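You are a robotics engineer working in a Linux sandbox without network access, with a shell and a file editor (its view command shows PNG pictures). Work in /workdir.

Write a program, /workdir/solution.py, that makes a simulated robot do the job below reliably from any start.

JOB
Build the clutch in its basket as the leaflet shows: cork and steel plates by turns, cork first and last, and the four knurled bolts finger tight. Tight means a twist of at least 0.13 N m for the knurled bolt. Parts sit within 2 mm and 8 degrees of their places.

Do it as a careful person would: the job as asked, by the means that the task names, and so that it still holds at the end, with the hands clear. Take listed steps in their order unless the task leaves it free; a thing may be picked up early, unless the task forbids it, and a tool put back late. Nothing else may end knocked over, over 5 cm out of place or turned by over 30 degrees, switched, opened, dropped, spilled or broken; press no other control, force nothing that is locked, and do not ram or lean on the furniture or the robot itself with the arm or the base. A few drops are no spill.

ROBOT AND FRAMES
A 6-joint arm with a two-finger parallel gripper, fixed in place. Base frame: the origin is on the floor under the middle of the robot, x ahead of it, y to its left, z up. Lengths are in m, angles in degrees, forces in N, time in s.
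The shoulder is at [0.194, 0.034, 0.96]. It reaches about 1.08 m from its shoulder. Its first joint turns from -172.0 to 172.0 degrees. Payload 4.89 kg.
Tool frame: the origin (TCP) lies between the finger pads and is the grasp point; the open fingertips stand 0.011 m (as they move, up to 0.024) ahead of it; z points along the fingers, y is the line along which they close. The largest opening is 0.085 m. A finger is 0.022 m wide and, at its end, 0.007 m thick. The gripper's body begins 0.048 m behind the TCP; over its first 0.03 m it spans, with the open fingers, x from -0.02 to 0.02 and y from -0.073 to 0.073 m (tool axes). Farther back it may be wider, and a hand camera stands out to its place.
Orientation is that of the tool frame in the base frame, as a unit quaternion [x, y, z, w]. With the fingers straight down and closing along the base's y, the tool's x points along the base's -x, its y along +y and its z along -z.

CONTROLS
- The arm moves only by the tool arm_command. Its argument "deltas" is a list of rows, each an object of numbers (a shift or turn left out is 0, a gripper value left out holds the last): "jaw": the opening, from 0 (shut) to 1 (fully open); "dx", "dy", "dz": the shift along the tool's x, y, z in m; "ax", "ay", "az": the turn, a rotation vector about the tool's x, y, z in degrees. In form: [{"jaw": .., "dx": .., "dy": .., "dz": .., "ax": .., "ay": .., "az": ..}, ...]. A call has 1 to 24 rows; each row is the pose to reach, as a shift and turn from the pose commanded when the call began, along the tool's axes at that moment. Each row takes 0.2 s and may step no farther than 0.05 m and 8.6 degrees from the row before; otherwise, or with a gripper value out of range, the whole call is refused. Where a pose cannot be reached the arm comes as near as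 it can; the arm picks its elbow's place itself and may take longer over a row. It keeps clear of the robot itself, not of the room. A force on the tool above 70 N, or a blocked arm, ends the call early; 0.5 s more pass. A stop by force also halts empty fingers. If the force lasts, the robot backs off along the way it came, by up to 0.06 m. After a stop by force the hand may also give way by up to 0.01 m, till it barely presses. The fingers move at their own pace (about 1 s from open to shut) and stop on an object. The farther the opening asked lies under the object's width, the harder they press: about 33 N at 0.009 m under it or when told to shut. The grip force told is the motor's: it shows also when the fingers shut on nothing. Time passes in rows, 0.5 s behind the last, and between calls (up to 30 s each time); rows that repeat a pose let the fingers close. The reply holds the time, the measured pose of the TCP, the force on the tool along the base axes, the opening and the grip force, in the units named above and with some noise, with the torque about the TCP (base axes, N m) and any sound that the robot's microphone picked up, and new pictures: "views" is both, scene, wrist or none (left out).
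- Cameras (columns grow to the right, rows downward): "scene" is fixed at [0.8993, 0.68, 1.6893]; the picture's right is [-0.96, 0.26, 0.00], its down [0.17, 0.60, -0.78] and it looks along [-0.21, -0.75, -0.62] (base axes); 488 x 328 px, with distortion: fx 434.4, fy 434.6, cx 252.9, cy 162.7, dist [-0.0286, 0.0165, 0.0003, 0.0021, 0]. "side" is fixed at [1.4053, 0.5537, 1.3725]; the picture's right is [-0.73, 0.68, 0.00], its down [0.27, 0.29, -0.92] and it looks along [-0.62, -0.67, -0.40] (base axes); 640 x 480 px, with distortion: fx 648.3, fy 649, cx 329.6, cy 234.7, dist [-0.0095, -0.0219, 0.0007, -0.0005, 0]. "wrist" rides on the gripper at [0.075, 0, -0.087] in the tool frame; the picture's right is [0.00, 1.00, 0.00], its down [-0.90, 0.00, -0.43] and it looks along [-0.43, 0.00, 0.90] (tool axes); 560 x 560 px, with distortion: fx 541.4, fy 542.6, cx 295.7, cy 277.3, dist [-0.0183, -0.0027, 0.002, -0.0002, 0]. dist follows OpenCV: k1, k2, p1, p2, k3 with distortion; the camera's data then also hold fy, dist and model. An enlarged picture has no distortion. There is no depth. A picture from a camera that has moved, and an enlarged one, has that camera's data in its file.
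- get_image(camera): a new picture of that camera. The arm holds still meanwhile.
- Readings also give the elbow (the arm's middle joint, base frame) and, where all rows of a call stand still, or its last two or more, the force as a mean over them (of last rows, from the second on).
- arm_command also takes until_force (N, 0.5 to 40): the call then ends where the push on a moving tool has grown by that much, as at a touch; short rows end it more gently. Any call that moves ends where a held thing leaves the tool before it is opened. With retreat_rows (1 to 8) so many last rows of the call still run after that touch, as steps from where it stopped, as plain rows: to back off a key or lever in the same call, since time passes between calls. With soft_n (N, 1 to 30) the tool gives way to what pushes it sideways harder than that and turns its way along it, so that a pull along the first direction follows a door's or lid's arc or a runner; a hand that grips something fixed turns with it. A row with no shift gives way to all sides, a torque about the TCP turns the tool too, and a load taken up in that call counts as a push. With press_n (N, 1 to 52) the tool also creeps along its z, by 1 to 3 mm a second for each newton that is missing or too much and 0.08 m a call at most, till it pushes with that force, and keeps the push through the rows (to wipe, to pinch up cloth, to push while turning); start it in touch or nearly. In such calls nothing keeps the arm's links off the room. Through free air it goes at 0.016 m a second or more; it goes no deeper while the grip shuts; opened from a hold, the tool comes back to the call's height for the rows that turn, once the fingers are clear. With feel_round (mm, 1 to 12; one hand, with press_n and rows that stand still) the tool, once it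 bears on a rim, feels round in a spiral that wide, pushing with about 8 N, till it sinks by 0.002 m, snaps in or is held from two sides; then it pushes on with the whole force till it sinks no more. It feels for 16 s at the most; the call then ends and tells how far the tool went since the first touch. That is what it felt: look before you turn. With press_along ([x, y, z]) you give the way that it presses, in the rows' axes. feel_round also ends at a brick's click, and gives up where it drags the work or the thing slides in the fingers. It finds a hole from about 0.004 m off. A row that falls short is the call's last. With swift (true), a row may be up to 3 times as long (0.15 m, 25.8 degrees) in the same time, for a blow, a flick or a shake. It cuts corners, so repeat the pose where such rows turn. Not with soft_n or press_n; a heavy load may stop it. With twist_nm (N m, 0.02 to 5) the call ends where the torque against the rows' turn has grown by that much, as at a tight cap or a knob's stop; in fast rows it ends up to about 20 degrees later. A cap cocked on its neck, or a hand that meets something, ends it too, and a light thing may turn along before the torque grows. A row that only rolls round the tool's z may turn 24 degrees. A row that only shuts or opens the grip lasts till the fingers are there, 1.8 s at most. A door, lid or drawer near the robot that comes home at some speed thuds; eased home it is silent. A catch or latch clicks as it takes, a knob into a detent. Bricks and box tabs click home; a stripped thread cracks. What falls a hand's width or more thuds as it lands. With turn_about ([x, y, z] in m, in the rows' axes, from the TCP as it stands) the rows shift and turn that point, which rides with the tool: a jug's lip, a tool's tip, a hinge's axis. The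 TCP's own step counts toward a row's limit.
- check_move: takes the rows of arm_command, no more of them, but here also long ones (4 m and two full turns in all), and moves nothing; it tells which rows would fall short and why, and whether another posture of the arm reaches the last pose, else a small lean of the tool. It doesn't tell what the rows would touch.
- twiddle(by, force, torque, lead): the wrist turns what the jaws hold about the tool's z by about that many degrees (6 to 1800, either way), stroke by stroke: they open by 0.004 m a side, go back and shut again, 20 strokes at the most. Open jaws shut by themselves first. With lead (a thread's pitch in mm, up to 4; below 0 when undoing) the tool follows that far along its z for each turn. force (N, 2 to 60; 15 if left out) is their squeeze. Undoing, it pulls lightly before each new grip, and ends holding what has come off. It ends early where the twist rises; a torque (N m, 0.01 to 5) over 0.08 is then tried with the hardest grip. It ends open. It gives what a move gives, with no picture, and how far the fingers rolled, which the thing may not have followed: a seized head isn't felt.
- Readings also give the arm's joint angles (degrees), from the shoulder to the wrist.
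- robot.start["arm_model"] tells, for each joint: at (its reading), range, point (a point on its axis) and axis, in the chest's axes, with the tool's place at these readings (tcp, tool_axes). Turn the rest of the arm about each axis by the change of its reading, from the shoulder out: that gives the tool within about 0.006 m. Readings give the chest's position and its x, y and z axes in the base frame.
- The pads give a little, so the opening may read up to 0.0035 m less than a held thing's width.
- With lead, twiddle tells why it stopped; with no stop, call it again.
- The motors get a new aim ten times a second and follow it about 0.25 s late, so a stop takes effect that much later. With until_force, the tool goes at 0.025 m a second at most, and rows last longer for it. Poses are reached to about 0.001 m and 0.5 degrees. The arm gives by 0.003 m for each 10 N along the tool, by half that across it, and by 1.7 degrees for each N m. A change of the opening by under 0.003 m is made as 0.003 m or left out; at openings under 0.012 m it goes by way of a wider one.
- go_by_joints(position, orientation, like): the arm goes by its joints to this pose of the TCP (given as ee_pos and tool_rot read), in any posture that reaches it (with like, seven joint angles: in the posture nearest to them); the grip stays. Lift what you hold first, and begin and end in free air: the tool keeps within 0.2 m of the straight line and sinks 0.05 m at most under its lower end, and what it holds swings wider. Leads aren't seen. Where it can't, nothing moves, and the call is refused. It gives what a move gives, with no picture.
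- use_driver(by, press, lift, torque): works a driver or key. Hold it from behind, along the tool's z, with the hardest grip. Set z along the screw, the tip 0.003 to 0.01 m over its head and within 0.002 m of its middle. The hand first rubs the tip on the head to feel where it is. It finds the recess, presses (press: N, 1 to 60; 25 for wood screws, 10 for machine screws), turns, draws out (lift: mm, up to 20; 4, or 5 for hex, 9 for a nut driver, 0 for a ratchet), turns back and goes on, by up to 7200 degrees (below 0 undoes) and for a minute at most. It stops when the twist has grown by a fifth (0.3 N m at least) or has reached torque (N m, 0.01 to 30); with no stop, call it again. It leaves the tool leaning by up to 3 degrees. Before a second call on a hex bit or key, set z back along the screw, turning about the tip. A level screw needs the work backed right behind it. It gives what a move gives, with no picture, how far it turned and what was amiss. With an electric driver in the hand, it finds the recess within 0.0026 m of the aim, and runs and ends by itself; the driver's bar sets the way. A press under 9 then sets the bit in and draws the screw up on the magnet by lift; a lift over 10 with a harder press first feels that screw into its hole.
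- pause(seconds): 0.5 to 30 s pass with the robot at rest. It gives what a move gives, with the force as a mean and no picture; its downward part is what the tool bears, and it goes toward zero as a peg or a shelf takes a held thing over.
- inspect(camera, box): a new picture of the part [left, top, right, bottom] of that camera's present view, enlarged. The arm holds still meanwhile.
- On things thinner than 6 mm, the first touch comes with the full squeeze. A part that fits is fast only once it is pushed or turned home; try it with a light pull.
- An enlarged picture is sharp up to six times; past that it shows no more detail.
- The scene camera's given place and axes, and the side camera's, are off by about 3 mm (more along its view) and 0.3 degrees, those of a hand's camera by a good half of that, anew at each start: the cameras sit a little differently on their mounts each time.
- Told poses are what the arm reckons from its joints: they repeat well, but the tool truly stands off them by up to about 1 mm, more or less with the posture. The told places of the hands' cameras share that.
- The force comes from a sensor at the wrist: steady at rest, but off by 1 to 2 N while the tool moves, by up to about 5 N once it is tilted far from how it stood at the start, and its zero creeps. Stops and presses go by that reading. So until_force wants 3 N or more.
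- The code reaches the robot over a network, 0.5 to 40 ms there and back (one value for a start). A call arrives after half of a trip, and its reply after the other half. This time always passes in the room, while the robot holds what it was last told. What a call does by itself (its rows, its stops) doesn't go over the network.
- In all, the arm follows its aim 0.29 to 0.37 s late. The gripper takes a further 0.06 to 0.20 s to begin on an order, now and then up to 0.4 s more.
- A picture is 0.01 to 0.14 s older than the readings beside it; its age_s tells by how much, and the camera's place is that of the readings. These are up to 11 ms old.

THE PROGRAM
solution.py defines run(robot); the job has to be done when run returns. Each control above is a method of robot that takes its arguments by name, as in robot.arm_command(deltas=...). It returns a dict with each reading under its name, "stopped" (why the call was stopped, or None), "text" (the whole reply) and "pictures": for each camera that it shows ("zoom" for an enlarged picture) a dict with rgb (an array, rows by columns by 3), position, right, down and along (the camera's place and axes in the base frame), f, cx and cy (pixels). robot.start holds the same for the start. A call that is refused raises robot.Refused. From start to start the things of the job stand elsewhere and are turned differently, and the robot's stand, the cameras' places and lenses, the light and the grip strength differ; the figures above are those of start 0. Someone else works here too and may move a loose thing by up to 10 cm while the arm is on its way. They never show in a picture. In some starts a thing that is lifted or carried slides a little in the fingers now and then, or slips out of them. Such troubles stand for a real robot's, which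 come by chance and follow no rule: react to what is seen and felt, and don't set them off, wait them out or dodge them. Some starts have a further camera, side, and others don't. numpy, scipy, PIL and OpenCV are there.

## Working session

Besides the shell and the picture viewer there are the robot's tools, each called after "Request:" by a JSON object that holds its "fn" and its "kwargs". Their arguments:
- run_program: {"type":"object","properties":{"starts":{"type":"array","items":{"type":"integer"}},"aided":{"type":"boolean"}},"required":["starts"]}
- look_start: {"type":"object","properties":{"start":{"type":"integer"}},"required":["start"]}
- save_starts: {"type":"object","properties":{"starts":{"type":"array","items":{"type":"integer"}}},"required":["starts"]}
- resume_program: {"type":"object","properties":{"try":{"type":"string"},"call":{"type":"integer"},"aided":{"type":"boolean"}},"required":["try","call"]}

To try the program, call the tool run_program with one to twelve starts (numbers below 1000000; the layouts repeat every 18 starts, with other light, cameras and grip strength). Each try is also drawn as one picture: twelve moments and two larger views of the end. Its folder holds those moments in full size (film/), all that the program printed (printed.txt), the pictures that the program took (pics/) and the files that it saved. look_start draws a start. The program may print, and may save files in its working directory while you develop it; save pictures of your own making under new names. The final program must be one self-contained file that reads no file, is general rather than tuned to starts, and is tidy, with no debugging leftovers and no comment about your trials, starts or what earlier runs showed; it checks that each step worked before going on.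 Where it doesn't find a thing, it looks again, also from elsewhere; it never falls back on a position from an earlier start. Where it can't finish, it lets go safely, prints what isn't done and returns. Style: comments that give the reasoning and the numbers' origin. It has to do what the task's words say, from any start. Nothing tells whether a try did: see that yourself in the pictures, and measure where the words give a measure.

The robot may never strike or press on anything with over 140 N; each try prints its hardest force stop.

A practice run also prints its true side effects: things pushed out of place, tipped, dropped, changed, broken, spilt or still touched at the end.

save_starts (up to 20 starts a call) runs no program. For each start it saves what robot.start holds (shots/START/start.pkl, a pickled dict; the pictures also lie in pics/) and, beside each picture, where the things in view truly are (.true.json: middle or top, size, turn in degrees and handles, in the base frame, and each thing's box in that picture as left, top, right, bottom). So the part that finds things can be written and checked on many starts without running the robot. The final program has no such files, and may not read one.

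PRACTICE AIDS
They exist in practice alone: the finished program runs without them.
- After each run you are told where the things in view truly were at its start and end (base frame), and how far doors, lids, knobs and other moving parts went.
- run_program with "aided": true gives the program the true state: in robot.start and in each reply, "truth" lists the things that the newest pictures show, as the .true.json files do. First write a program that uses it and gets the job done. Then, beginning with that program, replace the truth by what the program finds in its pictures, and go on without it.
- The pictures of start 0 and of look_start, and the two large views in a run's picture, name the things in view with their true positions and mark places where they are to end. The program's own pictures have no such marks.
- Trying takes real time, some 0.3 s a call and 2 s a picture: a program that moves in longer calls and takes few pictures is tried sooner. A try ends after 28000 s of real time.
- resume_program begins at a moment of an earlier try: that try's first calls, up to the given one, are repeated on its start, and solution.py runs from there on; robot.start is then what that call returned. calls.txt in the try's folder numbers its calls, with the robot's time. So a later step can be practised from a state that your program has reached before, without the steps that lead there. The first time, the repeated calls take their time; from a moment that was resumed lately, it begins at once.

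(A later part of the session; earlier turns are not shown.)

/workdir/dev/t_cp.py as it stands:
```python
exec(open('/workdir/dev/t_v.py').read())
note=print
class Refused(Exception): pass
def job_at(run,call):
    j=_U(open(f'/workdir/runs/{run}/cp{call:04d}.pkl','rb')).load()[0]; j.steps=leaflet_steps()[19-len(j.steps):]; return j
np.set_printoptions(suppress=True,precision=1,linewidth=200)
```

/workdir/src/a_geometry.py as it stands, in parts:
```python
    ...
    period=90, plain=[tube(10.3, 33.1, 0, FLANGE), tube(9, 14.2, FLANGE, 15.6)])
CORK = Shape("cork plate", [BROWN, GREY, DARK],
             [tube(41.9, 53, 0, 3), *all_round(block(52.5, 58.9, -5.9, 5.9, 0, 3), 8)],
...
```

```bash
cd /workdir && sed -n 1,330p src/f_job.py
```

```text
# --------------------------------------------------------------------------------------------
# The job
# --------------------------------------------------------------------------------------------

ATTEMPTS = 8  # at each step
STROKE = 330.0  # the wrist's last joint turns 175 degrees to either side
# The twists (N m) asked for in turn, each with the turn allowed for it. The job wants 0.13;
# a weak grip slips on the head a little under 0.2, so lower ones follow the first.
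TWISTS = ((0.22, 400), (0.17, 150), (0.17, 300), (0.15, 150), (0.15, 300))


class Mishap(Exception):
    """Something didn't go as planned; the step is taken up again after a new look."""


class Step:
    """A part and its seat in the frame of the thing that guides it (basket or hub).
    It begins to enter at `entry` over the seat and may be let go up to `drop` over it."""

    def __init__(self, shape, guide, seat, entry, drop):
        self.shape, self.guide, self.seat, self.entry, self.drop = shape, guide, Pose(seat), entry, drop


def leaflet_steps():
    foot = BASKET_FLOOR + WASHER.height
    steps = [Step(WASHER, BASKET, BASKET_FLOOR * Z, 57 - BASKET_FLOOR, 4),
             Step(HUB, BASKET, foot * Z, BASKET_RIM - foot, 0)]
    height = FLANGE
    for shape in [CORK, STEEL] * 3 + [CORK]:
        # The fingers can't follow a plate into the basket; it slides the rest of the way.
        rim = BASKET_RIM - foot - height
        guide, seat = (BASKET, foot + height) if shape is CORK else (HUB, height)
        steps.append(Step(shape, guide, seat * Z, rim + 3, rim + 3.5))
        height += shape.height
    steps.append(Step(PRESSURE_PLATE, HUB, height * Z, POST_TOP - height, 0))
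    steps.append(Step(BUTTON, HUB, (height + PRESSURE_PLATE.height - 10) * Z, 10, 6))
    steps += [Step(SPRING, HUB, post + (height + 4) * Z, POST_TOP - height - 4, 5) for post in POSTS]
    # The bolts go in crosswise, so that the plate is drawn down evenly.
    steps += [Step(BOLT, HUB, POSTS[i] + (POST_TOP - LEAD_IN) * Z, LEAD_IN + 2, 3) for i in (0, 2, 1, 3)]
    return steps


def layings(shape):
    """The ways to lay a part down as (tilt, height of its fall), the best first. A bolt can't
    stand on its tip. Tilted by 110 degrees, a part that stood on its head rolls on its side."""
    if shape in LARGE:
        return (0, 1), (0, 4), (0, 12), (30, 1), (45, 1)
    lying = (90, 1), (90, 4), (110, 2), (90, 8), (55, 1), (30, 1)
    return lying if shape is BOLT else ((0, 1), *lying)


class Job:
    def __init__(self, robot):
        self.robot, self.arm = robot, Arm(robot)
        self.steps = leaflet_steps()  # those still to do
        self.groups = {}  # basket and hub, each as one thing with what it carries
        self.built = {BASKET: [], HUB: []}  # what they carry, in their own frames
        self.furniture, self.loose, self.bare = [], [], []
        self.load = self.grasp = None  # the part in the hand (in the tool frame) and its hold
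        self.arrival = self.arm.aim  # where the last planned way ended
        # A picture that shows too little can leave a fit with nothing to work on.
        self.troubles = (Mishap, robot.Refused, ValueError, IndexError, cv2.error)

    # ---- what is where ----

    @property
    def basket(self):
        return self.groups[BASKET].pose

    @property
    def clutch(self):
        return list(self.groups.values())

    @property
    def home(self):
        """Over the basket, and higher than the leaflet, the tallest thing on the bench."""
        return Pose(self.basket.p + Z * (LEAFLET.height + 35), tool_axes(self.basket.yaw))

    def room(self, without=None, thinned=1):
        things = self.clutch + self.furniture + [t for t in self.loose if t is not without]
        return Room(self.arm.kinematics, self.basket.p[2], things, thinned)

    def seat(self, step):
        return self.groups[step.guide].pose @ step.seat

    def others(self, part):
        return self.clutch + [thing for thing in self.loose if thing is not part]

    def on_clutch(self, thing):
        """Whether a loose thing lies in or on the basket, or leans against its wall."""
        x, y, z = self.basket.local(thing.skin).T
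        return ((np.hypot(x, y) < BASE_SIDE / 2) & (z > BASKET_FLOOR - 4)).any()

    def forget(self, shape, pose):
        """Strikes out what was taken for a loose part of this shape at this place."""
        self.loose = [thing for thing in self.loose
                      if thing.shape is not shape or level_distance(thing.centre, pose(shape.middle)) > shape.radius]

    def resting_places(self, shape, tilt, lift):
        """Poses for laying a part down on the two best spots of bare bench: roomy, near the
        basket, a hand's width from anything tall, and with reach to spare for a leaning hand.
        A tilted part has its upper end rather toward the robot, from where it is easy to take."""
        kinematics = self.arm.kinematics
        skin = np.concatenate([thing.skin for thing in self.clutch + self.furniture + self.loose])
        taken, tall = cKDTree(skin[:, :2]), cKDTree(skin[skin[:, 2] > self.basket.p[2] + 60, :2])
        spots, chosen, places = [], [], []
        for spot, clear in self.bare:
            clear, elbow_room = (d - shape.radius for d in (min(clear, taken.query(spot[:2])[0]), tall.query(spot[:2])[0]))
            if clear > 6:
                spots.append((level_distance(spot, self.basket.p) / 15 - min(clear, 60) - min(elbow_room, 150) / 2, spot))
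        for _, spot in sorted(spots, key=first):
            home = bearing(kinematics.base - spot)
            if len(chosen) < 2 and all(level_distance(spot, other) > 100 for other in chosen) and all(
                    kinematics.allows(Pose(spot + 80 * heading(a), tool_axes(home))) for a in range(0, 360, 90)):
                chosen.append(spot)
                for aside in range(-90, 91, 45):
                    R = turn(heading(home + 90 + aside), tilt) @ turn(Z, aside)
                    places += spins(shape, resting(shape, R, spot + lift * Z))
        return places

    # ---- moving ----

    def go(self, target, opening=None):
        """To a pose, over whatever is in the way."""
        arm, room = self.arm, self.room(thinned=4)
        boxes = hand_boxes(arm.opening) if opening is None else \
            np.concatenate([hand_boxes(arm.opening), hand_boxes(opening)])
        if self.load:
            skin = self.load.skin
            boxes = np.concatenate([boxes, [[skin.min(0), skin.max(0)]]])
        corners = room.way(arm.aim, target, boxes, self.home)
        if corners is None and np.linalg.norm(self.arrival.p - arm.aim.p) < 80:
            # Small corrections may have led to the end of a joint; they are taken back.
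            corners = room.way(self.arrival, target, boxes, self.home)
            corners = corners and [self.arrival, *corners]
        if corners is None:
            raise Mishap("no clear way")
        if not arm.move(*corners, opening=opening):
            raise Mishap(f"a move ended early ({arm.reply['stopped']})")
        self.arrival = target

    def overhead(self, point, height):
        """A tool pose that looks down on a point as steeply as the arm's reach allows."""
        side = bearing(self.arm.kinematics.base - point)
        for lean in range(25, -30, -10):
            tool = view_pose(point, height / np.cos(np.radians(STRAIGHT_DOWN - lean)), side, lean)
            if self.arm.kinematics.allows(tool):
                return tool
        return None

    # ---- looking ----

    def basket_guesses(self):
        """Places to look for the basket: first where the fixed cameras show most red (its base
        plate), then all round the robot. A bench is about 750 mm high."""
        for name, picture in self.robot.start["pictures"].items():
            if name != "wrist":
                view = View(picture)
                red = cv2.GaussianBlur(np.float32(view.labels == RED), (0, 0), view.f / 40)
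                yield view.on_plane(np.array(np.unravel_index(red.argmax(), red.shape)[::-1]), 750)
        base = self.arm.kinematics.base
        for aside, far in itertools.product((0, 22, -22, 44, -44, 66, -66), (550, 780)):
            yield (base + far * heading(bearing(self.arm.aim.p - base) + aside)) * [1, 1, 0] + 750 * Z

    def spot_basket(self, guess):
        """The basket's rough pose from one look at a guess, or a second at the red it shows."""
        for _ in range(2):
            tool = self.overhead(guess, 430)
            if tool is None or not self.arm.move(tool, opening=OPEN):
                return None
            guess, basket = basket_in(self.arm.look(), guess, self.arm.kinematics.base)
            if basket:
                return basket
        return None

    def find_basket(self):
        """Finds the basket, and with it the bench's height and the camera's place on the hand."""
        arm = self.arm
        for basket in filter(None, map(self.spot_basket, self.basket_guesses())):
            views, middle = [], basket(40 * Z)
            for side, lean in (0, 25), (-100, 25), (-100, 0), (0, -15), (0, 0), (100, 0), (100, 25):
                tool = view_pose(middle, 210, basket.yaw + side, lean)
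                if arm.kinematics.allows(tool) and arm.move(tool):
                    views.append(arm.look(middle, 95))
            for _ in range(2):
                for view in views:
                    view.camera = view.told
                basket, mount = calibrate(views, basket)
            note("basket", basket.p.round(1), round(basket.yaw, 1), mount.p.round(2), turn_vector(mount.R).round(2), support(views, BASKET, basket))  #D
            if support(views, BASKET, basket) > 0.4:
                arm.mount, self.groups[BASKET] = mount, Thing(BASKET, basket)
                return
        raise Mishap("the basket is nowhere to be seen")

    def survey(self, shift):
        """Looks over the whole bench from high up; the pictures overlap by about half."""
        arm, views = self.arm, []
        self.go(self.home)
        for x, y in [(100, y) for y in (110, 330, 550)] + [(-100, y) for y in range(550, -551, -220)] \
                + [(100, y) for y in (-550, -330, -110)]:
            tool = self.overhead(self.basket(shift + [x, y, 0]), 460)
            if tool is not None and arm.move(tool, opening=OPEN):
                views.append(arm.look())
        arm.cast = np.median([view.own_cast() for view in views], 0)
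        for view in views:
            view.cast = arm.cast
        wanted = collections.Counter(step.shape for step in self.steps)
        self.furniture, self.loose, self.bare = find_things(
            views, self.basket, arm.kinematics.base, self.clutch, wanted)
        note("survey", len(views), "furniture", len(self.furniture), "missing", {s.name: n for s, n in (wanted - collections.Counter(t.shape for t in self.loose)).items()})  #D
        keep("survey", views, self.furniture + self.loose)  #D

    def known(self):
        """The loose parts that are beyond doubt."""
        return [thing for thing in self.loose if thing.sure > 1.05]

    def missing(self):
        """The shapes of which fewer are known to lie about than are still needed."""
        return collections.Counter(step.shape for step in self.steps) \
            - collections.Counter(thing.shape for thing in self.known())

    def search_clutch(self, shape, count):
        """Looks for parts that fell on the clutch, where the survey doesn't look."""
        views = self.close_views(self.basket(50 * Z), 75 + 1.5 * shape.radius)
        for _ in range(count):
            like, pose = find_fallen(views, shape, self.clutch, self.furniture, self.known())
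            note("  fallen", shape.name, round(like, 2), self.basket.local(pose(shape.middle)).round(1), "tilt", round(angle_between(pose.axis, Z)))  #D
            keep("fallen", views, [Thing(shape, pose)])  #D
            if like < (0.58 if shape in SMALL else 0.42):  # the hub's shaft is much like a button
                break
            self.forget(shape, pose)
            self.loose.append(Thing(shape, pose, np.inf))

    def close_views(self, point, radius):
        views = []
        for tool in plan_views(self.room(thinned=4), self.arm.aim, point, 235):
            self.go(tool, OPEN)
            views.append(self.arm.look(point, radius))
        if not views:
            raise Mishap("no place to look from")
        return views

    def study(self, part):
        """Looks at a loose part from close by and measures it and its neighbours."""
        radius = part.shape.radius + 45
        views = self.close_views(part.centre, radius)
        for thing in sorted(self.loose, key=lambda thing: (LARGE + SMALL).index(thing.shape)):
            if thing is part or level_distance(thing.centre, part.centre) < radius + thing.shape.radius / 2:
                others = self.others(thing)
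                fits = [refine(views, thing.shape, thing.pose, (4, 4, 6, 4), others)]
                if thing.shape in SMALL or likeness(views, thing.shape, fits[0], others) < 0.55:
                    spot = np.append(thing.centre[:2], self.basket.p[2])
                    _, pose = identify(views, thing.shape, spot, others)
                    fits.append(refine(views, thing.shape, pose, (2, 2, 6, 4), others, (1.2, 0.7, 0.5)))
                like, pose = max(((likeness(views, thing.shape, pose, others), pose) for pose in fits), key=first)
                note("  study" if thing is part else "   beside", thing.shape.name, round(like, 2), pose(thing.shape.middle).round(1), (pose(thing.shape.middle) - thing.centre).round(1), "tilt", round(angle_between(pose.axis, Z), 1))  #D
                if like > LIKELY:
                    thing.pose, thing.sure = levelled(thing.shape, pose), max(thing.sure, 0.58 + like)
                elif thing is part:
                    keep("lost", views, [part])  #D
                    self.loose.remove(part)
                    raise Mishap(f"the {part.shape.name} isn't where it was")
        keep("study", views, [part])  #D

    def measure_clutch(self, views, others=(), turned=True):
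        """Basket and hub as the arm finds them in its present posture. The hub has play on
        the shaft: a few tenths of a millimetre and nearly three degrees. Unless it may have
        been `turned`, it is held close, as its posts are easily taken for the springs' coils."""
        basket, hub = self.groups[BASKET], self.groups.get(HUB)
        pose = refine(views, basket.shape, basket.pose, (0.6, 0.6, 0.02, 0.2),
                      [*others, hub] if hub else others, (1.5, 0.8, 0.5))
        if hub:
            hub.pose = refine(views, hub.shape, pose @ basket.pose.inverse() @ hub.pose,
                              (0.3, 0.02, 0.02, 1.5 if turned else 0.3), [*others, basket],
                              (2, 1.2, 0.7, 0.5) if turned else (0.8, 0.5))
        basket.pose = pose

    def measure_load(self, view):
        """The part's pose between the fingers, where it may have slid or tipped."""
        shape, tool = self.load.shape, self.arm.pose
        guesses = [tool @ self.load.pose]
        if shape in SMALL:
            # One picture can't tell how far away so small a part is. So only the ways that it
            # can go are tried: out along the fingers, or a little across their ends.
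            play, reaches = (0.15, 0.15, 0.3, 0.3), (0.7, 0.4)
            shifts = np.concatenate([np.outer(np.arange(0, 8, 0.25), Z), np.outer(np.arange(0, 2.5, 0.25), X)])
        else:
            play, reaches = (1.5, 1.0, 3, 3), (2, 1.2, 0.7, 0.4)
            shifts = np.array([(x, 0, z) for x in range(-10, 11) for z in range(-4, 9)])
            tips = tool(Z * fingertip(self.arm.opening))
            guesses += [guesses[0].turned(turn(tool.R[:, 1], a), tips) for a in range(-32, 33, 4) if a]

        def fit(guess):
            pose = refine([view], shape, guess, play, (), reaches)
            return likeness([view], shape, pose, ()), pose
        like, pose = fit(guesses[0])
        if like < 0.55:
            moved = max(map(fit, best_guesses([view], shape, guesses, shifts @ tool.R.T, reaches[-2])), key=first)
            note("  unmoved", round(like, 2), "best", round(moved[0], 2))  #D
            if moved[0] > like + 0.1:
                like, pose = moved
        change = self.load.pose.inverse() @ tool.inverse() @ pose  #D
        note("  load", round(like, 2), "moved", (tool.local(pose(shape.middle)) - self.load.centre).round(2), (tool.R.T @ pose.R @ turn_vector(change.R)).round(1))  #D
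        if like < LIKELY:
            keep("load", [view], [Thing(shape, pose)])  #D
            raise Mishap(f"the {shape.name} doesn't show in the hand")
        self.load.pose = tool.inverse() @ pose

    def in_seat(self, step):
        """Looks whether the step's part sits in its seat; gives its pose there, or None."""
        shape = step.shape
        views = self.close_views(self.seat(step)(shape.middle), 72)
        self.measure_clutch(views, [Thing(shape, self.seat(step))])
        seat = self.seat(step)
        if shape is BOLT:
            seat, = best_guesses(views, BOLT, [seat], np.outer(np.arange(-THREAD, 0.1, 0.5), Z), 0.6, self.clutch, 1)
        pose = refine(views, shape, seat, (1, 2, 2, 2), self.clutch)
        like, off = likeness(views, shape, pose, self.clutch), seat.inverse() @ pose
        # The plates' rims lie over each other, so only the colour tells which kind is on top.
        if shape in (CORK, STEEL) and (colour_share(views, shape, pose, self.clutch, [BROWN]) > 0.25) != (shape is CORK):
            like = 0
        note("  seat", round(like, 2), (self.seat(step).inverse() @ pose).p.round(2), turn_vector(off.R).round(1))  #D
        keep("seat", views, [Thing(shape, pose)])  #D
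        tilt = np.radians(angle_between(pose.axis, Z))
        if like < 0.62 or max(*abs(off.p), tilt * max(shape.radius, 20)) > 2:
            return None
        return upright(pose.p, pose.yaw)
```

```bash
cd /workdir && sed -n 331,620p src/f_job.py; cat dev/t_fall.py; cat /tmp/t3.py
```

```text
    # ---- handling ----

    def take(self, part, grasp, spread):
        """Grips a part and lifts it off."""
        arm, shape = self.arm, part.shape
        tool = part.pose @ grasp.tool
        # The fingers come down as steeply as they can while passing the part on both sides.
        closing = tool.R[:, 1]
        up = unit(Z - closing * closing[2])
        rise = part.skin[:, 2].max() - lowest(tool, finger_boxes(grasp.width)) + 4
        self.go(tool + up * (rise + 10), grasp.width + 2 * spread)

        # A last look shows whether the part is still there, and takes out the arm's own error.
        view = arm.look(part.centre, shape.radius + 15)
        others = self.others(part) + self.furniture
        pose = levelled(shape, refine([view], shape, part.pose, (2, 0.2, 0.3, 2), others, (2.5, 1.5, 0.8, 0.5)))
        like = likeness([view], shape, pose, others)
        note("  hover", round(like, 2), (pose(shape.middle) - part.centre).round(2), "lean", round(angle_between(tool.axis, -Z)), "spread", spread)  #D
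        keep("hover", [view], [Thing(shape, pose)])  #D
        if like < 0.17:  # a black bolt in the hand's shadow shows little more
            raise Mishap(f"the {shape.name} has been moved")
        part.pose = pose
        arm.correct(pose @ grasp.tool + up * rise, Z * fingertip(grasp.width), 1.5)
        short = arm.feel(-up * (rise + grasp.grope)) - grasp.grope
        held = arm.pose.inverse() @ pose
        if arm.reply["stopped"]:
            if short > 1.5:
                note("  blocked", short)  #D
                arm.shift(up * rise)
                raise Mishap(f"the fingers met something over the {shape.name}")
            if grasp.grope:
                arm.send([arm.aim + -2.5 * up] * 2)  # about 8 N more keep the tips down as they shut
            else:
                arm.send([arm.aim + 2.5 * up, arm.aim + 0.4 * up, arm.aim + 0.4 * up])
                held = arm.pose.inverse() @ pose
        arm.grip(0)
        note("  gripped", round(arm.opening, 1), "of", grasp.width, "short", round(short, 2), arm.reply["contact_force"], arm.reply["grasp_force"])  #D
        if not grasp.least < arm.opening < grasp.width + 2.5:
            arm.grip(max(arm.opening, grasp.width) + 2 * spread)
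            arm.shift(up * (rise + 10))
            raise Mishap(f"the fingers missed the {shape.name}")
        self.loose.remove(part)
        if shape in SMALL and abs(held.axis[1]) < 0.5:
            # The pads have drawn its cylinder into their middle plane.
            middle = held(Z * grasp.tool(Z * (fingertip(grasp.width) - 4))[2])
            held = held.turned(swing(held.axis, held.axis * [1, 0, 1]), middle) + -Y * middle[1]
        if shape is SPRING and held.axis[2] > 0:
            held = flipped(shape, held)  # of its two like ends, the one toward the hand is the top
        self.load, self.grasp = Thing(shape, held), grasp
        arm.shift(Z * (20 if shape in SMALL else 12))
        self.check_grip()

    def holding(self):
        """Whether there is a part in the hand; without it the fingers close much farther."""
        if self.load and self.arm.opening < self.grasp.least:
            self.load = None
        return self.load is not None

    def check_grip(self):
        if not self.holding():
            raise Mishap("a part slipped out of the fingers")

    def let_go(self, away):
        arm = self.arm
        arm.grip(arm.opening + 2 * RELEASE + 1.5)  # the pads spring back by 1.5 mm
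        self.load = None
        arm.shift(away)

    def set_down(self):
        """Lays the part in the hand on the bare bench, as gently as its hold allows."""
        arm, load = self.arm, self.load
        for tilt, lift in layings(load.shape):
            _, place = plan_release(self.room(), arm.aim, load.pose.inverse(), arm.opening,
                                    self.resting_places(load.shape, tilt, lift))
            if place:
                break
        else:
            raise Mishap(f"no place to lay the {load.shape.name} down")
        self.go(place @ load.pose.inverse() + 15 * Z)
        self.check_grip()
        short = arm.feel(-(15 + lift + 1) * Z, 3)
        note("  set down", load.shape.name, tilt, lift, place.p.round(), "short", round(short, 1))  #D
        self.loose.append(Thing(load.shape, arm.pose @ load.pose, np.inf))
        self.let_go(25 * unit(Z - 2 * arm.pose.axis))

    def move_aside(self, part, attempt):
        """Lays a part elsewhere: off another one, or so that it can be taken properly."""
        room = self.room(part)
        for choice in list(grasps(part)), list(rough_grasps(part)):
            for tilt, lift in layings(part.shape):
                plan = plan_grasp(room, part, choice, self.resting_places(part.shape, tilt, lift), attempt)
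                if plan:
                    self.take(part, *plan)
                    return self.set_down()
        raise Mishap(f"no way to take the {part.shape.name}")

    def turn_in(self, step, plate):
        """A plate that lies with its teeth on the hub's splines is too deep in the basket to be
        pinched. The open fingers are set on its face and turn it to and fro past its place."""
        arm, opening = self.arm, 78.0  # 2 mm clear of the hub inside and of the basket outside
        high = max(plate.skin, key=lambda point: point[2]) - self.seat(step).p
        tools = [Pose(Z * (high[2] + fingertip(opening)), tool_axes(bearing(high) + a)) for a in (90, -90)]
        tool = min(tools, key=lambda tool: abs(arm.kinematics.joints(tool + self.seat(step).p)[5]))
        self.go(tool + self.seat(step).p + 30 * Z, opening)
        self.measure_clutch([arm.look(plate.centre, 75)], [plate])
        arm.correct(tool + self.seat(step).p + 12 * Z, Z * fingertip(opening), 1)
        short = arm.feel(-16 * Z)
        wrong = wrap(plate.pose.yaw - self.seat(step).yaw, plate.shape.period)
        note("  turn in", round(wrong, 1), "short", round(short, 1), arm.reply["contact_force"])  #D
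        if short < 6.5:
            beyond = np.copysign(4, wrong)
            angles = np.interp(range(20), (1, 13, 19), (0, -wrong - beyond, -wrong + beyond))
            arm.follow([arm.aim.turned(turn(Z, angle), arm.aim.p) + -1.5 * Z for angle in angles])
            note("  turned", arm.reply["contact_force"], arm.reply["wrist_torque"])  #D
        arm.shift(35 * Z)

    def topmost(self, part):
        """The part itself if nothing lies on it, else the top one of the heap."""
        for _ in self.loose:
            part = next((thing for thing in self.loose if lies_on(thing, part)), part)
        return part

    def place_part(self, step, attempt):
        """Takes a part for the step, in a hold by which it can be put in, and puts it in."""
        for _ in range(4):
            # What has fallen on the clutch comes first, whatever it is.
            parts = list(filter(self.on_clutch, self.loose)) or sorted(
                (thing for thing in self.loose if thing.shape is step.shape),
                key=lambda thing: (self.topmost(thing) is not thing, -thing.sure))
            if not parts:
                raise Mishap(f"no {step.shape.name} found")
            part = parts[attempt // 2 % len(parts)]  # one that gives trouble twice is left for later
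            self.study(part)
            top = self.topmost(part)
            if top is not part:
                self.study(top)
            elif part.shape is step.shape:
                places = spins(step.shape, self.seat(step) + step.drop * Z)
                plan = plan_grasp(self.room(part), part, grasps(part), places, attempt)
                if plan:
                    self.take(part, *plan)
                    return self.insert(step)
                if part.shape in (CORK, STEEL) and level_distance(part.centre, self.basket.p) < 5:
                    return self.turn_in(step, part)
            self.move_aside(top, attempt)
        raise Mishap(f"the {step.shape.name} can't be taken properly")

    def insert(self, step):
        """Brings the part in the hand to its seat and lets go."""
        arm, load, shape = self.arm, self.load, step.shape
        _, place = plan_release(self.room(), arm.aim, load.pose.inverse(), arm.opening,
                                spins(shape, self.seat(step) + step.drop * Z))
        if place is None:
            raise Mishap(f"the {shape.name} can't be put in as it is held")
        spin = upright(0 * Z, place.yaw - self.seat(step).yaw)

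        def tool_at(height):
            return (self.seat(step) + height * Z) @ spin @ load.pose.inverse()

        def aim_by_picture():
            """Measures part and seat in one picture; tells whether they are in line."""
            self.check_grip()
            view = arm.look((arm.pose @ load.pose)(Z * (4 if shape in SMALL else 0)), shape.radius + 24)
            self.measure_load(view)
            held = Thing(shape, arm.pose @ load.pose)
            self.measure_clutch([view], [held], turned=shape in LARGE)
            keep("aim", [view], [held, *self.clutch])  #D
            off = (self.seat(step) @ spin).inverse() @ held.pose
            note("  aim", off.p.round(2), turn_vector(off.R).round(1))  #D
            return level_distance(off.p, 0 * Z) < 1.2 and np.linalg.norm(turn_vector(off.R)) < 1.6

        clear = max(step.entry, max(thing.skin[:, 2].max() for thing in self.clutch) - self.seat(step).p[2]) + 14
        self.go(tool_at(clear))
        aim_by_picture()
        # The pads fix a part's place across the fingers; where it may be wrong is along them.
        for aside in (0, 0, -1.5, 1.5, -3, 3):
            for height in step.entry + np.array([6, 9, 6, 9]):
                arm.correct(tool_at(height), load.pose.p, 1.2)
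                if aim_by_picture():
                    break
            room, boxes = self.room(), hand_boxes(arm.opening)
            end = next((h for h in np.arange(-2, step.drop, 0.5) if room.gap(tool_at(h), boxes, 1) > 0.45), step.drop)
            arm.correct(tool_at(step.entry + 2) + aside * unit(np.cross(arm.pose.R[:, 1], Z)), load.pose.p, 3)
            if end < step.entry + 1.5:
                end += arm.feel(Z * (end - step.entry - 2))
            note("  end", round(end, 1), "drop", step.drop, bool(arm.reply["stopped"]), arm.reply["contact_force"])  #D
            self.check_grip()
            if end < step.drop + 1.5:
                return self.let_go(Z * (clear - end))
            arm.shift(Z * (step.entry + 4 - end))
        arm.shift(Z * (clear - step.entry - 4))
        raise Mishap(f"the {shape.name} doesn't go in")

    def screw(self, step, bolt):
        """Runs a bolt that stands in its post down and tightens it; gives its new pose."""
        arm, width = self.arm, HEAD
        # The tips stay 4.5 mm over the head's foot, where they clear the neighbouring heads.
        tools = [Pose(bolt(Z * (SHANK + 4.5 + fingertip(width))), tool_axes(a)) for a in range(0, 360, 2)]
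        tool = min(tools, key=lambda tool: abs(arm.kinematics.joints(tool)[5] + STROKE / 2))
        self.go(tool + 20 * Z, width + 6)
        seen = refine([arm.look(bolt(BOLT.middle), 35)], BOLT, bolt, (1, 0.2, 0.1, 0.1), self.clutch)
        arm.correct(tool + (seen.p - bolt.p) + 10 * Z, Z * fingertip(width), 0.7)
        if arm.feel(-10 * Z) > 1.5:
            raise Mishap("the fingers met something over the bolt")
        # Long strokes with a light grip till half a turn is left; the twiddle does the rest.
        turns = min(THREAD, THREAD + bolt.p[2] - self.seat(step).p[2]) / PITCH
        for _ in range(round(turns * 360 / STROKE - 0.5)):
            if not (arm.roll(STROKE, width - 4, PITCH * STROKE / 360) and arm.roll(-STROKE, width + 6)):
                arm.grip(width + 6)
                raise Mishap(f"a turn of the bolt ended early ({arm.reply['stopped']})")
        for twist, angle in TWISTS:
            arm.adopt(self.robot.twiddle(by=angle, force=60, torque=twist, lead=PITCH))
            note("  twiddle", twist, arm.reply["fingers rolled"], arm.reply["strokes"], arm.reply["stopped"])  #D
            tight = "torque asked for" in (arm.reply["stopped"] or "")
            if tight:
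                break
        arm.shift(25 * Z)
        bolt = self.in_seat(step)
        if not tight or bolt is None or bolt.p[2] > self.seat(step).p[2] - THREAD + 1.5:
            raise Mishap("the bolt isn't down and tight")
        print(f"bolt tight: the twist reached {twist} N m")
        return bolt

    # ---- the steps ----

    def take_stock(self, step, attempt):
        """After a mishap: frees the hand and looks at everything anew, from other places than
        before. Gives the part's pose if it turns out to be in its seat."""
        if self.holding():
            self.set_down()
        pose = self.in_seat(step)
        if pose is None:
            self.survey(50 * heading(137 * attempt))
            for thing in self.loose.copy():
                if thing not in self.known():
                    with contextlib.suppress(Mishap):
                        self.study(thing)
            for shape, count in self.missing().items():
                self.search_clutch(shape, count)
        return pose

    def attempt(self, step, number):
        pose = self.take_stock(step, number) if number else None
        if pose is None:
            self.place_part(step, number)
            pose = self.in_seat(step)
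        if pose is None:
            raise Mishap(f"the {step.shape.name} isn't in its seat")
        if step.shape is BOLT:
            pose = self.screw(step, pose)
        self.forget(step.shape, pose)
        if step.shape is HUB:
            self.groups[HUB] = Thing(HUB, pose)
        else:
            group, built = self.groups[step.guide], self.built[step.guide]
            built.append(Thing(step.shape, group.pose.inverse() @ pose))
            group.shape = step.guide.carrying(built, (PRESSURE_PLATE, BOLT))

    def do(self, step):
        for number in range(ATTEMPTS):
            try:
                return self.attempt(step, number)
            except self.troubles as trouble:
                note("MISHAP", trouble, "k", _N["keep"], "" if isinstance(trouble, Mishap) else _tb.format_exc())  #D
                print(f"{step.shape.name}: {trouble}")
                checkpoint(self, number + 1)  #D
        raise Mishap(f"gave up on a {step.shape.name}")

    def build(self):
        self.find_basket()
        self.survey(0 * Z)
        while self.steps:
            self.do(self.steps[0])
            self.steps.pop(0)

    def finish(self):
        """Leaves the hand empty and well over the bench."""
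        arm = self.arm
        try:
            if self.holding():
                self.set_down()
            self.go(self.home)
        except self.troubles:
            # With no way open, a part is lowered where it is, and the hand goes straight up.
            if self.holding():
                arm.feel(Z * (self.basket.p[2] - arm.aim.p[2]), 3)
                self.let_go(25 * Z)
            arm.shift(100 * Z)
exec(open('/workdir/dev/t_cp.py').read())
import time,re,os
note=lambda *a:0
items=[]
for arg in sys.argv[1:]:
    run,k=arg.split(':'); f=kfile(run,k); views,(t,)=kept(f)
    L=open(f'/workdir/runs/{run}/log.txt').read().splitlines()
    n=[g for g in sorted(glob.glob(f'/workdir/runs/{run}/*fallen*'))].index(f)
    call=int([l for l in L if '  fallen' in l][n][1:5])
    cps=[int(g[-8:-4]) for g in sorted(glob.glob(f'/workdir/runs/{run}/cp*'))]
    job=job_at(run,max(c for c in cps if c<call))
    t0=time.time(); like,pose=find_fallen(views,t.shape,job.clutch,job.furniture,job.loose); t1=time.time()
    part=Thing(t.shape,pose); out=''
    if like>0.42:
        step=job.steps[0]; job.loose.append(part); room=job.room(part)
        plan=plan_grasp(room,part,grasps(part),spins(step.shape,job.seat(step)+step.drop*Z),0); out='direct'
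        for ch,lay in [] if plan else itertools.product((list(grasps(part)),list(rough_grasps(part))),layings(part.shape)):
            plan=plan_grasp(room,part,ch,job.resting_places(part.shape,*lay),0); out=lay
            if plan: break
        out=(out,plan and (plan[0].width,plan[1],round(plan[0].cost,1),round(angle_between((pose@plan[0].tool).axis,-Z))))
    print(arg,t.shape.name,round(like,2),job.basket.local(part.centre),'tilt',round(angle_between(pose.axis,Z)),f'{t1-t0:.0f}s {time.time()-t1:.0f}s',out,flush=True)
    items.append((views[0],part))
crops(items,r=105)
exec(open('/workdir/dev/t_cp.py').read())
note=lambda *a:0
job=job_at('046_start8',110)
views,_=kept(kfile('046_start8',19))
true=upright([523.5,-449.5,job.basket.p[2]+67.5],-143)
p=settled(views,CORK,true,job.clutch); print(job.basket.local(p.p),angle_between(p.axis,Z),likeness(views,CORK,p,job.clutch),support(views,CORK,p,job.clutch),colour_share(views,CORK,p,job.clutch,[BROWN]))
for v in views:
    pts=v.project(p(CORK.skin[:400])); l=v.labels[tuple(np.rint(pts).astype(int).T[::-1])]; print(np.bincount(l,minlength=11), v.cast)
_s=settled
def settled(views,shape,pose,others):
    out=_s(views,shape,pose,others); print(job.basket.local(pose(shape.middle)),round(angle_between(pose.axis,Z)),'->',job.basket.local(out(shape.middle)),round(angle_between(out.axis,Z)),round(likeness(views,shape,out,others),2)); return out
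print(find_fallen(views,CORK,job.clutch,job.furniture,job.loose)[0])
```

```bash
cd /workdir && sed -i 's/CORK = Shape("cork plate", \[BROWN, GREY, DARK\],/CORK = Shape("cork plate", [BROWN],/' src/a_geometry.py && cat dev/t_cp.py dev/wrap.py dev/t_find.py && python3 /tmp/t3.py 2>&1 | tail -45
```

```text
exec(open('/workdir/dev/t_v.py').read())
note=print
class Refused(Exception): pass
def job_at(run,call):
    j=_U(open(f'/workdir/runs/{run}/cp{call:04d}.pkl','rb')).load()[0]; j.steps=leaflet_steps()[19-len(j.steps):]; return j
np.set_printoptions(suppress=True,precision=1,linewidth=200)


import pickle as _pk, time as _time, copyreg as _cr, traceback as _tb
np.set_printoptions(suppress=True, linewidth=200)
_log = open('log.txt', 'a'); _T0 = _time.time(); _N = {'calls': 0, 'keep': 0}
def note(*a):
    print(f"[{_N['calls']:4d} {_time.time()-_T0:5.0f}]", *a, file=_log, flush=True)
def _shape_by_name(n): return globals()[n]
_SH = {id(v): k for k, v in list(globals().items()) if isinstance(v, Shape)}
class _P(_pk.Pickler):
    def persistent_id(self, o):
        if isinstance(o, Shape) and id(o) in _SH: return ('S', _SH[id(o)])
        if isinstance(o, _Robot): return ('R',)
        if isinstance(o, type) and o.__name__ in globals() and globals()[o.__name__] is o: return ('S', o.__name__)
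class _U(_pk.Unpickler):
    def persistent_load(self, p): return globals()[p[1]] if p[0] == 'S' else _N['robot']
def keep(tag, views, things):
    _N['keep'] += 1
    d = dict(views=[dict(jpg=cv2.imencode('.png', v.rgb)[1], f=v.f, c=v.centre, told=v.told, camera=v.camera, opening=v.opening, cast=v.cast) for v in views], things=[t if id(t.shape) in _SH else Thing(BASKET if t.shape.name == 'basket' else HUB, t.pose) for t in things])
    with open(f"k{_N['keep']:03d}_{tag}.pkl", 'wb') as f: _P(f).dump(d)
    note('     kept', f"k{_N['keep']:03d}_{tag}") if 0 else 0
def checkpoint(job, attempt=0):
    n = 19 - len(job.steps)
    if not attempt: note(f"== step {n} {job.steps[0].shape.name if job.steps else ''} k{_N['keep']} clock {job.arm.reply['clock']:.0f}")
    with open(f"cp{_N['calls']:04d}.pkl", 'wb') as f: _P(f).dump((job, _N['keep'], attempt))
    if n >= STOP_AT or attempt >= MAX_ATTEMPT: raise SystemExit
class _Robot:
    def __init__(self, r): self.r = r; self.start = r.start; self.Refused = r.Refused
    def __getattr__(self, name):
        def call(**k):
            out = getattr(self.r, name)(**k); _N['calls'] += 1
            if out.get('stopped') and 'until_force' not in k: note('  STOPPED', name, out['stopped'])
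            return out
        return call
def _build(job, attempt):
    if not job.groups:
        job.find_basket(); job.survey(0 * Z)
    while job.steps:
        if attempt:
            for number in range(attempt, ATTEMPTS):
                try: job.attempt(job.steps[0], number); break
                except Mishap as m: note("MISHAP", m, "k", _N["keep"]); checkpoint(job, number + 1)
            else: raise SystemExit
            attempt = 0
        else:
            checkpoint(job); job.do(job.steps[0])
        job.steps.pop(0)
    job.finish()
def run(robot):
    import resource
    robot = _N['robot'] = _Robot(robot); attempt = 0
    if RESUME:
        job, _N['keep'], *a = _U(open(RESUME, 'rb')).load(); _N['calls'] = int(RESUME[-8:-4]); attempt = a[0] if a else 0
        job.steps = leaflet_steps()[19 - len(job.steps):]
    else: job = Job(robot)
    try: EXPERIMENT(job) if EXPERIMENT else _build(job, attempt)
    except SystemExit: pass
    except Exception: note(_tb.format_exc()); print(_tb.format_exc()[-150:])
    note('END steps left', len(job.steps), 'clock', job.arm.reply['clock'], 'cpu', round(_time.process_time()), 'MB', resource.getrusage(0).ru_maxrss // 1024)
    print('steps left', len(job.steps))
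def _chaos(p):
    plain = Job.insert; seen = set()
    def insert(self, step):
        n = len(self.steps); rng = np.random.default_rng(int(abs(self.basket.p[0]) * 100) + 1000003 * n)
        if n not in seen and rng.random() < p and (not CHAOS_STEPS or 19 - n in CHAOS_STEPS):
            seen.add(n); arm, load = self.arm, self.load
            _, place = plan_release(self.room(), arm.aim, load.pose.inverse(), arm.opening, spins(step.shape, self.seat(step) + step.drop * Z))
            clear = max(step.entry, max(t.skin[:, 2].max() for t in self.clutch) - self.seat(step).p[2]) + 14
            off = unit((arm.aim.p - self.basket.p) * [1, 1, 0]) * rng.uniform(5, 55)
            self.go((place + (clear - step.drop) * Z + off) @ load.pose.inverse()); arm.grip(arm.opening + 25); self.load = None
            note('  DROPPED', step.shape.name, (self.basket.R.T @ off).round()); raise Mishap('forced drop')
        return plain(self, step)
    Job.insert = insert
def _lay(at):
    plain = Job.insert; seen = set()
    def insert(self, step):
        n = 19 - len(self.steps)
        if n not in seen and n in at:
            seen.add(n); self.set_down(); return self.place_part(step, 0)
        return plain(self, step)
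    Job.insert = insert
def _twist(at):
    plain = Job.let_go; seen = set()
    def let_go(self, away):
        n = 19 - len(self.steps); arm = self.arm
        if n not in seen and n in at and level_distance((arm.pose @ self.load.pose).p, self.basket.p) < 5:
            seen.add(n); rng = np.random.default_rng(int(abs(self.basket.p[0]) * 100) + 1000003 * n)
            a = rng.uniform(7, 22) * rng.choice([-1, 1]); c = (arm.pose @ self.load.pose).p
            arm.shift(3 * Z); arm.follow([arm.aim.turned(turn(Z, a * t), c) for t in (.25, .5, .75, 1, 1)]); note('  TWISTED', round(a, 1))
        return plain(self, away)
    Job.let_go = let_go
exec(open('/workdir/dev/load.py').read())
import time
note=print if '-v' in sys.argv else lambda *a:0
NAMES={'thrust washer':WASHER,'clutch hub':HUB,'pressure plate':PRESSURE_PLATE,'cork plate':CORK,'steel plate':STEEL,'thrust button':BUTTON,'clutch spring':SPRING,'knurled bolt':BOLT}
wanted={WASHER:1,HUB:1,PRESSURE_PLATE:1,CORK:4,STEEL:3,BUTTON:1,SPRING:4,BOLT:4}
def recal(i):
    import os
    d=survey(i); f=f'/tmp/cal{i}.pkl'
    if not os.path.exists(f):
        b,m=calibrate(d['cal'],d['basket']); b2,m2=b,m
        for v in d['cal']: v.camera=v.told
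        b,m=calibrate(d['cal'],b); pickle.dump((b.p,b.R,m.p,m.R),open(f,'wb'))
    bp,bR,mp,mR=pickle.load(open(f,'rb')); d['basket']=Pose(bp,bR); d['mount']=Pose(mp,mR)
    cast=np.median([v.own_cast() for v in d['survey']],0)
    for v in d['cal']+d['survey']+[d['first']]: v.camera=v.told@d['mount']; v.cast=cast
    return d
def draw(d,things,k=1.2):
    b=d['basket']; xs=np.arange(-330,260,1/k); ys=np.arange(-650,650,1/k)
    P=b(np.stack([*np.meshgrid(xs,ys,indexing='ij'),np.full((len(xs),len(ys)),12)],-1))
    out=np.zeros(P.shape,np.float32); best=np.full(P.shape[:2],1e9)
    for v in d['survey']+[d['first']]:
        px=v.project(P); ok=v.frames(px)&(sample(v.labels,px)>0)
        c=np.where(ok,np.linalg.norm(P-v.camera.p,axis=2),2e9); m=c<best
        out[m]=sample(v.rgb,px)[m]; best[m]=c[m]
    im=bgr(out)
    for t in things:
        for p in b.local(t.pose(t.shape.edges[(t.shape.edges[:,2]*t.shape.edges[:,3]).sum(1)<.5,0])): cv2.circle(im,(int((p[1]+650)*k),int((p[0]+330)*k)),0,(255,0,255) if t.shape in wanted else (255,0,0),-1)
    return im
if __name__=='__main__':
  ims=[]
  for i in [int(a) for a in sys.argv[1:] if a[0]!='-']:
    d=recal(i); t0=time.time(); b=d['basket']
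    fur,loose,bare=find_things(d['survey']+[d['first']],b,np.array([60.,0,0]),[Thing(BASKET,b)],wanted)
    s=''
    for t in truth(i):
        sh=NAMES[t['name']]; c=[x for x in loose if x.shape is sh]
        if not c: s+=f' MISSING {sh.name};'; continue
        x=min(c,key=lambda x:np.linalg.norm(x.centre-t['p'])); e=np.linalg.norm(x.centre-t['p']); tl=angle_between(x.pose.axis,Z)
        if sh in SMALL: e=level_distance(x.centre,t['p'])/2; tl=t['tilt']
        else: e/=2; tl=t['tilt']+(tl-t['tilt'])/2.5
        if e>3 or abs(tl-t['tilt'])>4: s+=f" {sh.name} {(x.centre-t['p']).round(1)} tilt {tl:.0f}/{t['tilt']};"
    print(i,'%.1fs'%(time.time()-t0),len(fur),[sum(x.shape is sh for x in loose) for sh in wanted],s,[round(float(x.sure),2) for x in loose if x.shape in SMALL],flush=True)
    if '-p' in sys.argv: ims.append(draw(d,fur+loose))
  if ims: cv2.imwrite('pics/m1.png',np.vstack(ims))
[ 6.6 -1.2 66.1] 3.4670864063819176 0.8067085422617141 0.8067085422617141 0.6816479400749064
[  0   0   0 279   1   0  57  36   6   0  21] [ 0.2 -0.2  4.5]
[  0   3   1 267   0   0  76  12  10   2  29] [ 0.2 -0.2  4.5]
[ 6.4 -0.4 66.2] 8 -> [ 6.5 -1.2 67.6] 3 0.8
[ 6.4 -0.4 67.5] 0 -> [ 6.6 -1.2 67.6] 3 0.8
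[ 6.4 -0.4 65.8] 8 -> [ 6.6 -1.2 67.6] 3 0.81
[ 4.2 -2.5 54.1] 17 -> [ 4.6 -2.5 52.8] 17 0.3
[ 4.2 -2.5 52.3] 17 -> [ 4.5 -0.5 51.7] 15 0.39
[12.6 44.1 86.6] 67 -> [13.8 43.2 87.9] 67 0.07
[19.  42.  80.4] 67 -> [19.2 40.9 81.9] 66 0.15
[ -2.1 -17.4  83.7] 37 -> [ -1.6 -16.9  83.2] 38 0.13
[-25.4  -6.9  86.2] 67 -> [-25.3  -6.3  87.3] 67 0.17
[-29.7  -6.9  84.3] 67 -> [-30.4  -8.   82.5] 68 0.12
[ 34.   6. 106.] 57 -> [ 35.    6.2 105.7] 55 0.11
[16.9 31.4 82.1] 77 -> [19.3 31.6 86.3] 78 0.1
[21.2 10.2 95.1] 67 -> [20.5  8.6 93.5] 68 0.08
[ -8.4 -19.5 102.6] 57 -> [ -9.7 -17.1 100.6] 57 0.14
[19.  50.5 73.1] 67 -> [17.7 48.5 74.6] 68 0.08
[21.  61.1 43.4] 67 -> [21.4 65.  40.6] 64 0.12
[-53.  -21.8  48.7] 67 -> [-49.  -21.   48.4] 68 0.08
[-50.9   5.8  54.2] 67 -> [-51.2   7.7  50.8] 69 0.08
[42.2 78.2 42.4] 77 -> [43.3 78.5 42.9] 77 0.05
[ 27.7 -55.5  68.4] 77 -> [ 29.  -52.9  64.9] 78 0.09
[29.5 65.4 38.7] 57 -> [28.5 65.4 39.2] 56 0.07
[38.1 52.7 58.9] 77 -> [42.1 57.1 49.9] 77 0.07
[12.6 65.4 50.9] 57 -> [11.8 68.6 47.2] 58 0.07
[-53.  -21.8  42.5] 57 -> [-52.6 -20.8  42.8] 54 0.07
[ 23.5 -64.   47.9] 67 -> [ 25.2 -68.7  43.7] 65 0.08
[-53.  -17.5  53.3] 67 -> [-53.9 -18.9  50.5] 67 0.06
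[-25.3  -6.3  87.3] 67 -> [-25.2  -7.   87.6] 67 0.15
[ 4.6 -2.5 52.8] 17 -> [ 4.7 -2.4 52.4] 17 0.32
[ 4.5 -0.5 51.7] 15 -> [ 4.7 -1.5 51.3] 16 0.29
[ 6.5 -1.2 67.6] 3 -> [ 6.5 -1.2 67.6] 3 0.81
[ 6.6 -1.2 67.6] 3 -> [ 6.5 -1.2 67.6] 3 0.8
[ 6.6 -1.2 67.6] 3 -> [ 6.5 -1.2 67.6] 3 0.8
[ 6.5 -1.2 67.6] 3 -> [ 6.5 -1.2 67.6] 3 0.81
[ 6.5 -1.2 67.6] 3 -> [ 6.5 -1.2 67.6] 3 0.8
[ 6.5 -1.2 67.6] 3 -> [ 6.6 -1.2 67.6] 3 0.8
0.8062203862171448
```

```bash
cd /workdir && (timeout 550 python3 dev/t_find.py 0 1 2 3 4 5 6 7 8 9 10 11 2>&1 | cut -c1-250 > /tmp/find.txt &) ; timeout 500 python3 dev/t_fall.py 046_start8:19 046_start8:26 043_start0:20 031_start21:34 031_start23:24 029_start29:34 029_start25:31 2>&1 | tail -20; sleep 20; cat /tmp/find.txt
```

```text
046_start8:19 cork plate 0.81 [ 6.5 -1.2 67.6] tilt 3 37s 0s ('direct', (18.5, 4.5, np.float64(0.0), 3))
046_start8:26 cork plate 0.8 [ 6.5 -1.  67.4] tilt 3 35s 0s ('direct', (18.5, 4.5, np.float64(0.0), 3))
043_start0:20 cork plate 0.77 [  3.7 -82.   51.8] tilt 30 36s 0s ('direct', (18.5, 4.5, np.float64(0.0), 30))
031_start21:34 cork plate 0.77 [ 39.3 -32.1  52.3] tilt 43 38s 0s ('direct', (18.5, 4.5, np.float64(0.0), 43))
031_start23:24 cork plate 0.71 [ -7.  -64.3  44.9] tilt 51 35s 0s ('direct', (18.5, 4.5, np.float64(0.0), 51))
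029_start29:34 cork plate 0.8 [  2.3 -61.5  43.7] tilt 46 34s 0s ('direct', (18.5, 4.5, np.float64(0.0), 46))
029_start25:31 steel plate 0.44 [38.2 65.8 36. ] tilt 49 32s 0s ('direct', (14.1, 4.5, np.float64(0.0), 49))
```

```bash
cd /workdir; cat /tmp/find.txt; pgrep -af t_find; grep -n 'CORK = Shape' src/a_geometry.py
```

```text
0 23.4s 6 [1, 1, 1, 4, 3, 1, 4, 4]  [1.83, 1.71, 1.65, 1.46, 1.88, 1.86, 1.76, 1.72, 1.52]
1 24.7s 6 [1, 1, 1, 4, 3, 1, 4, 4]  [1.92, 1.9, 1.73, 1.71, 1.75, 1.69, 1.67, 1.59, 1.17]
2 27.7s 6 [1, 1, 1, 4, 3, 1, 4, 4]  [1.87, 1.85, 1.74, 1.58, 1.69, 1.64, 1.64, 1.6, 1.35]
3 29.6s 6 [1, 1, 1, 4, 3, 1, 4, 4]  pressure plate [ 0.2 -1.3 -7.3] tilt 6/0; [1.88, 1.86, 1.86, 1.51, 1.8, 1.75, 1.74, 1.63, 1.46]
4 17.4s 6 [1, 1, 1, 4, 3, 1, 4, 4]  [1.78, 1.63, 1.63, 1.32, 1.77, 1.74, 1.71, 1.57, 1.62]
5 25.3s 6 [1, 1, 1, 4, 3, 1, 4, 4]  [1.91, 1.89, 1.79, 1.68, 1.75, 1.74, 1.74, 1.45, 1.54]
6 25.6s 6 [1, 1, 1, 4, 3, 1, 4, 4]  [1.75, 1.61, 1.55, 1.36, 1.93, 1.79, 1.79, 1.76, 1.58]
7 24.5s 6 [1, 1, 1, 4, 3, 1, 4, 4]  [1.83, 1.77, 1.55, 1.42, 1.77, 1.68, 1.67, 1.66, 1.47]
8 23.0s 6 [1, 1, 1, 4, 3, 1, 4, 4]  [1.9, 1.75, 1.65, 1.52, 1.63, 1.62, 1.61, 1.51, 1.54]
9 17.8s 6 [1, 1, 1, 4, 3, 1, 4, 4]  [1.81, 1.74, 1.74, 1.5, 1.71, 1.67, 1.67, 1.66, 1.66]
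10 17.0s 6 [1, 1, 1, 4, 3, 1, 4, 4]  [1.92, 1.9, 1.87, 1.65, 1.81, 1.74, 1.74, 1.7, 1.56]
11 12.0s 6 [1, 1, 1, 4, 3, 1, 4, 4]  [1.78, 1.64, 1.47, 1.45, 1.83, 1.8, 1.8, 1.64, 1.15]
300:CORK = Shape("cork plate", [BROWN],
```

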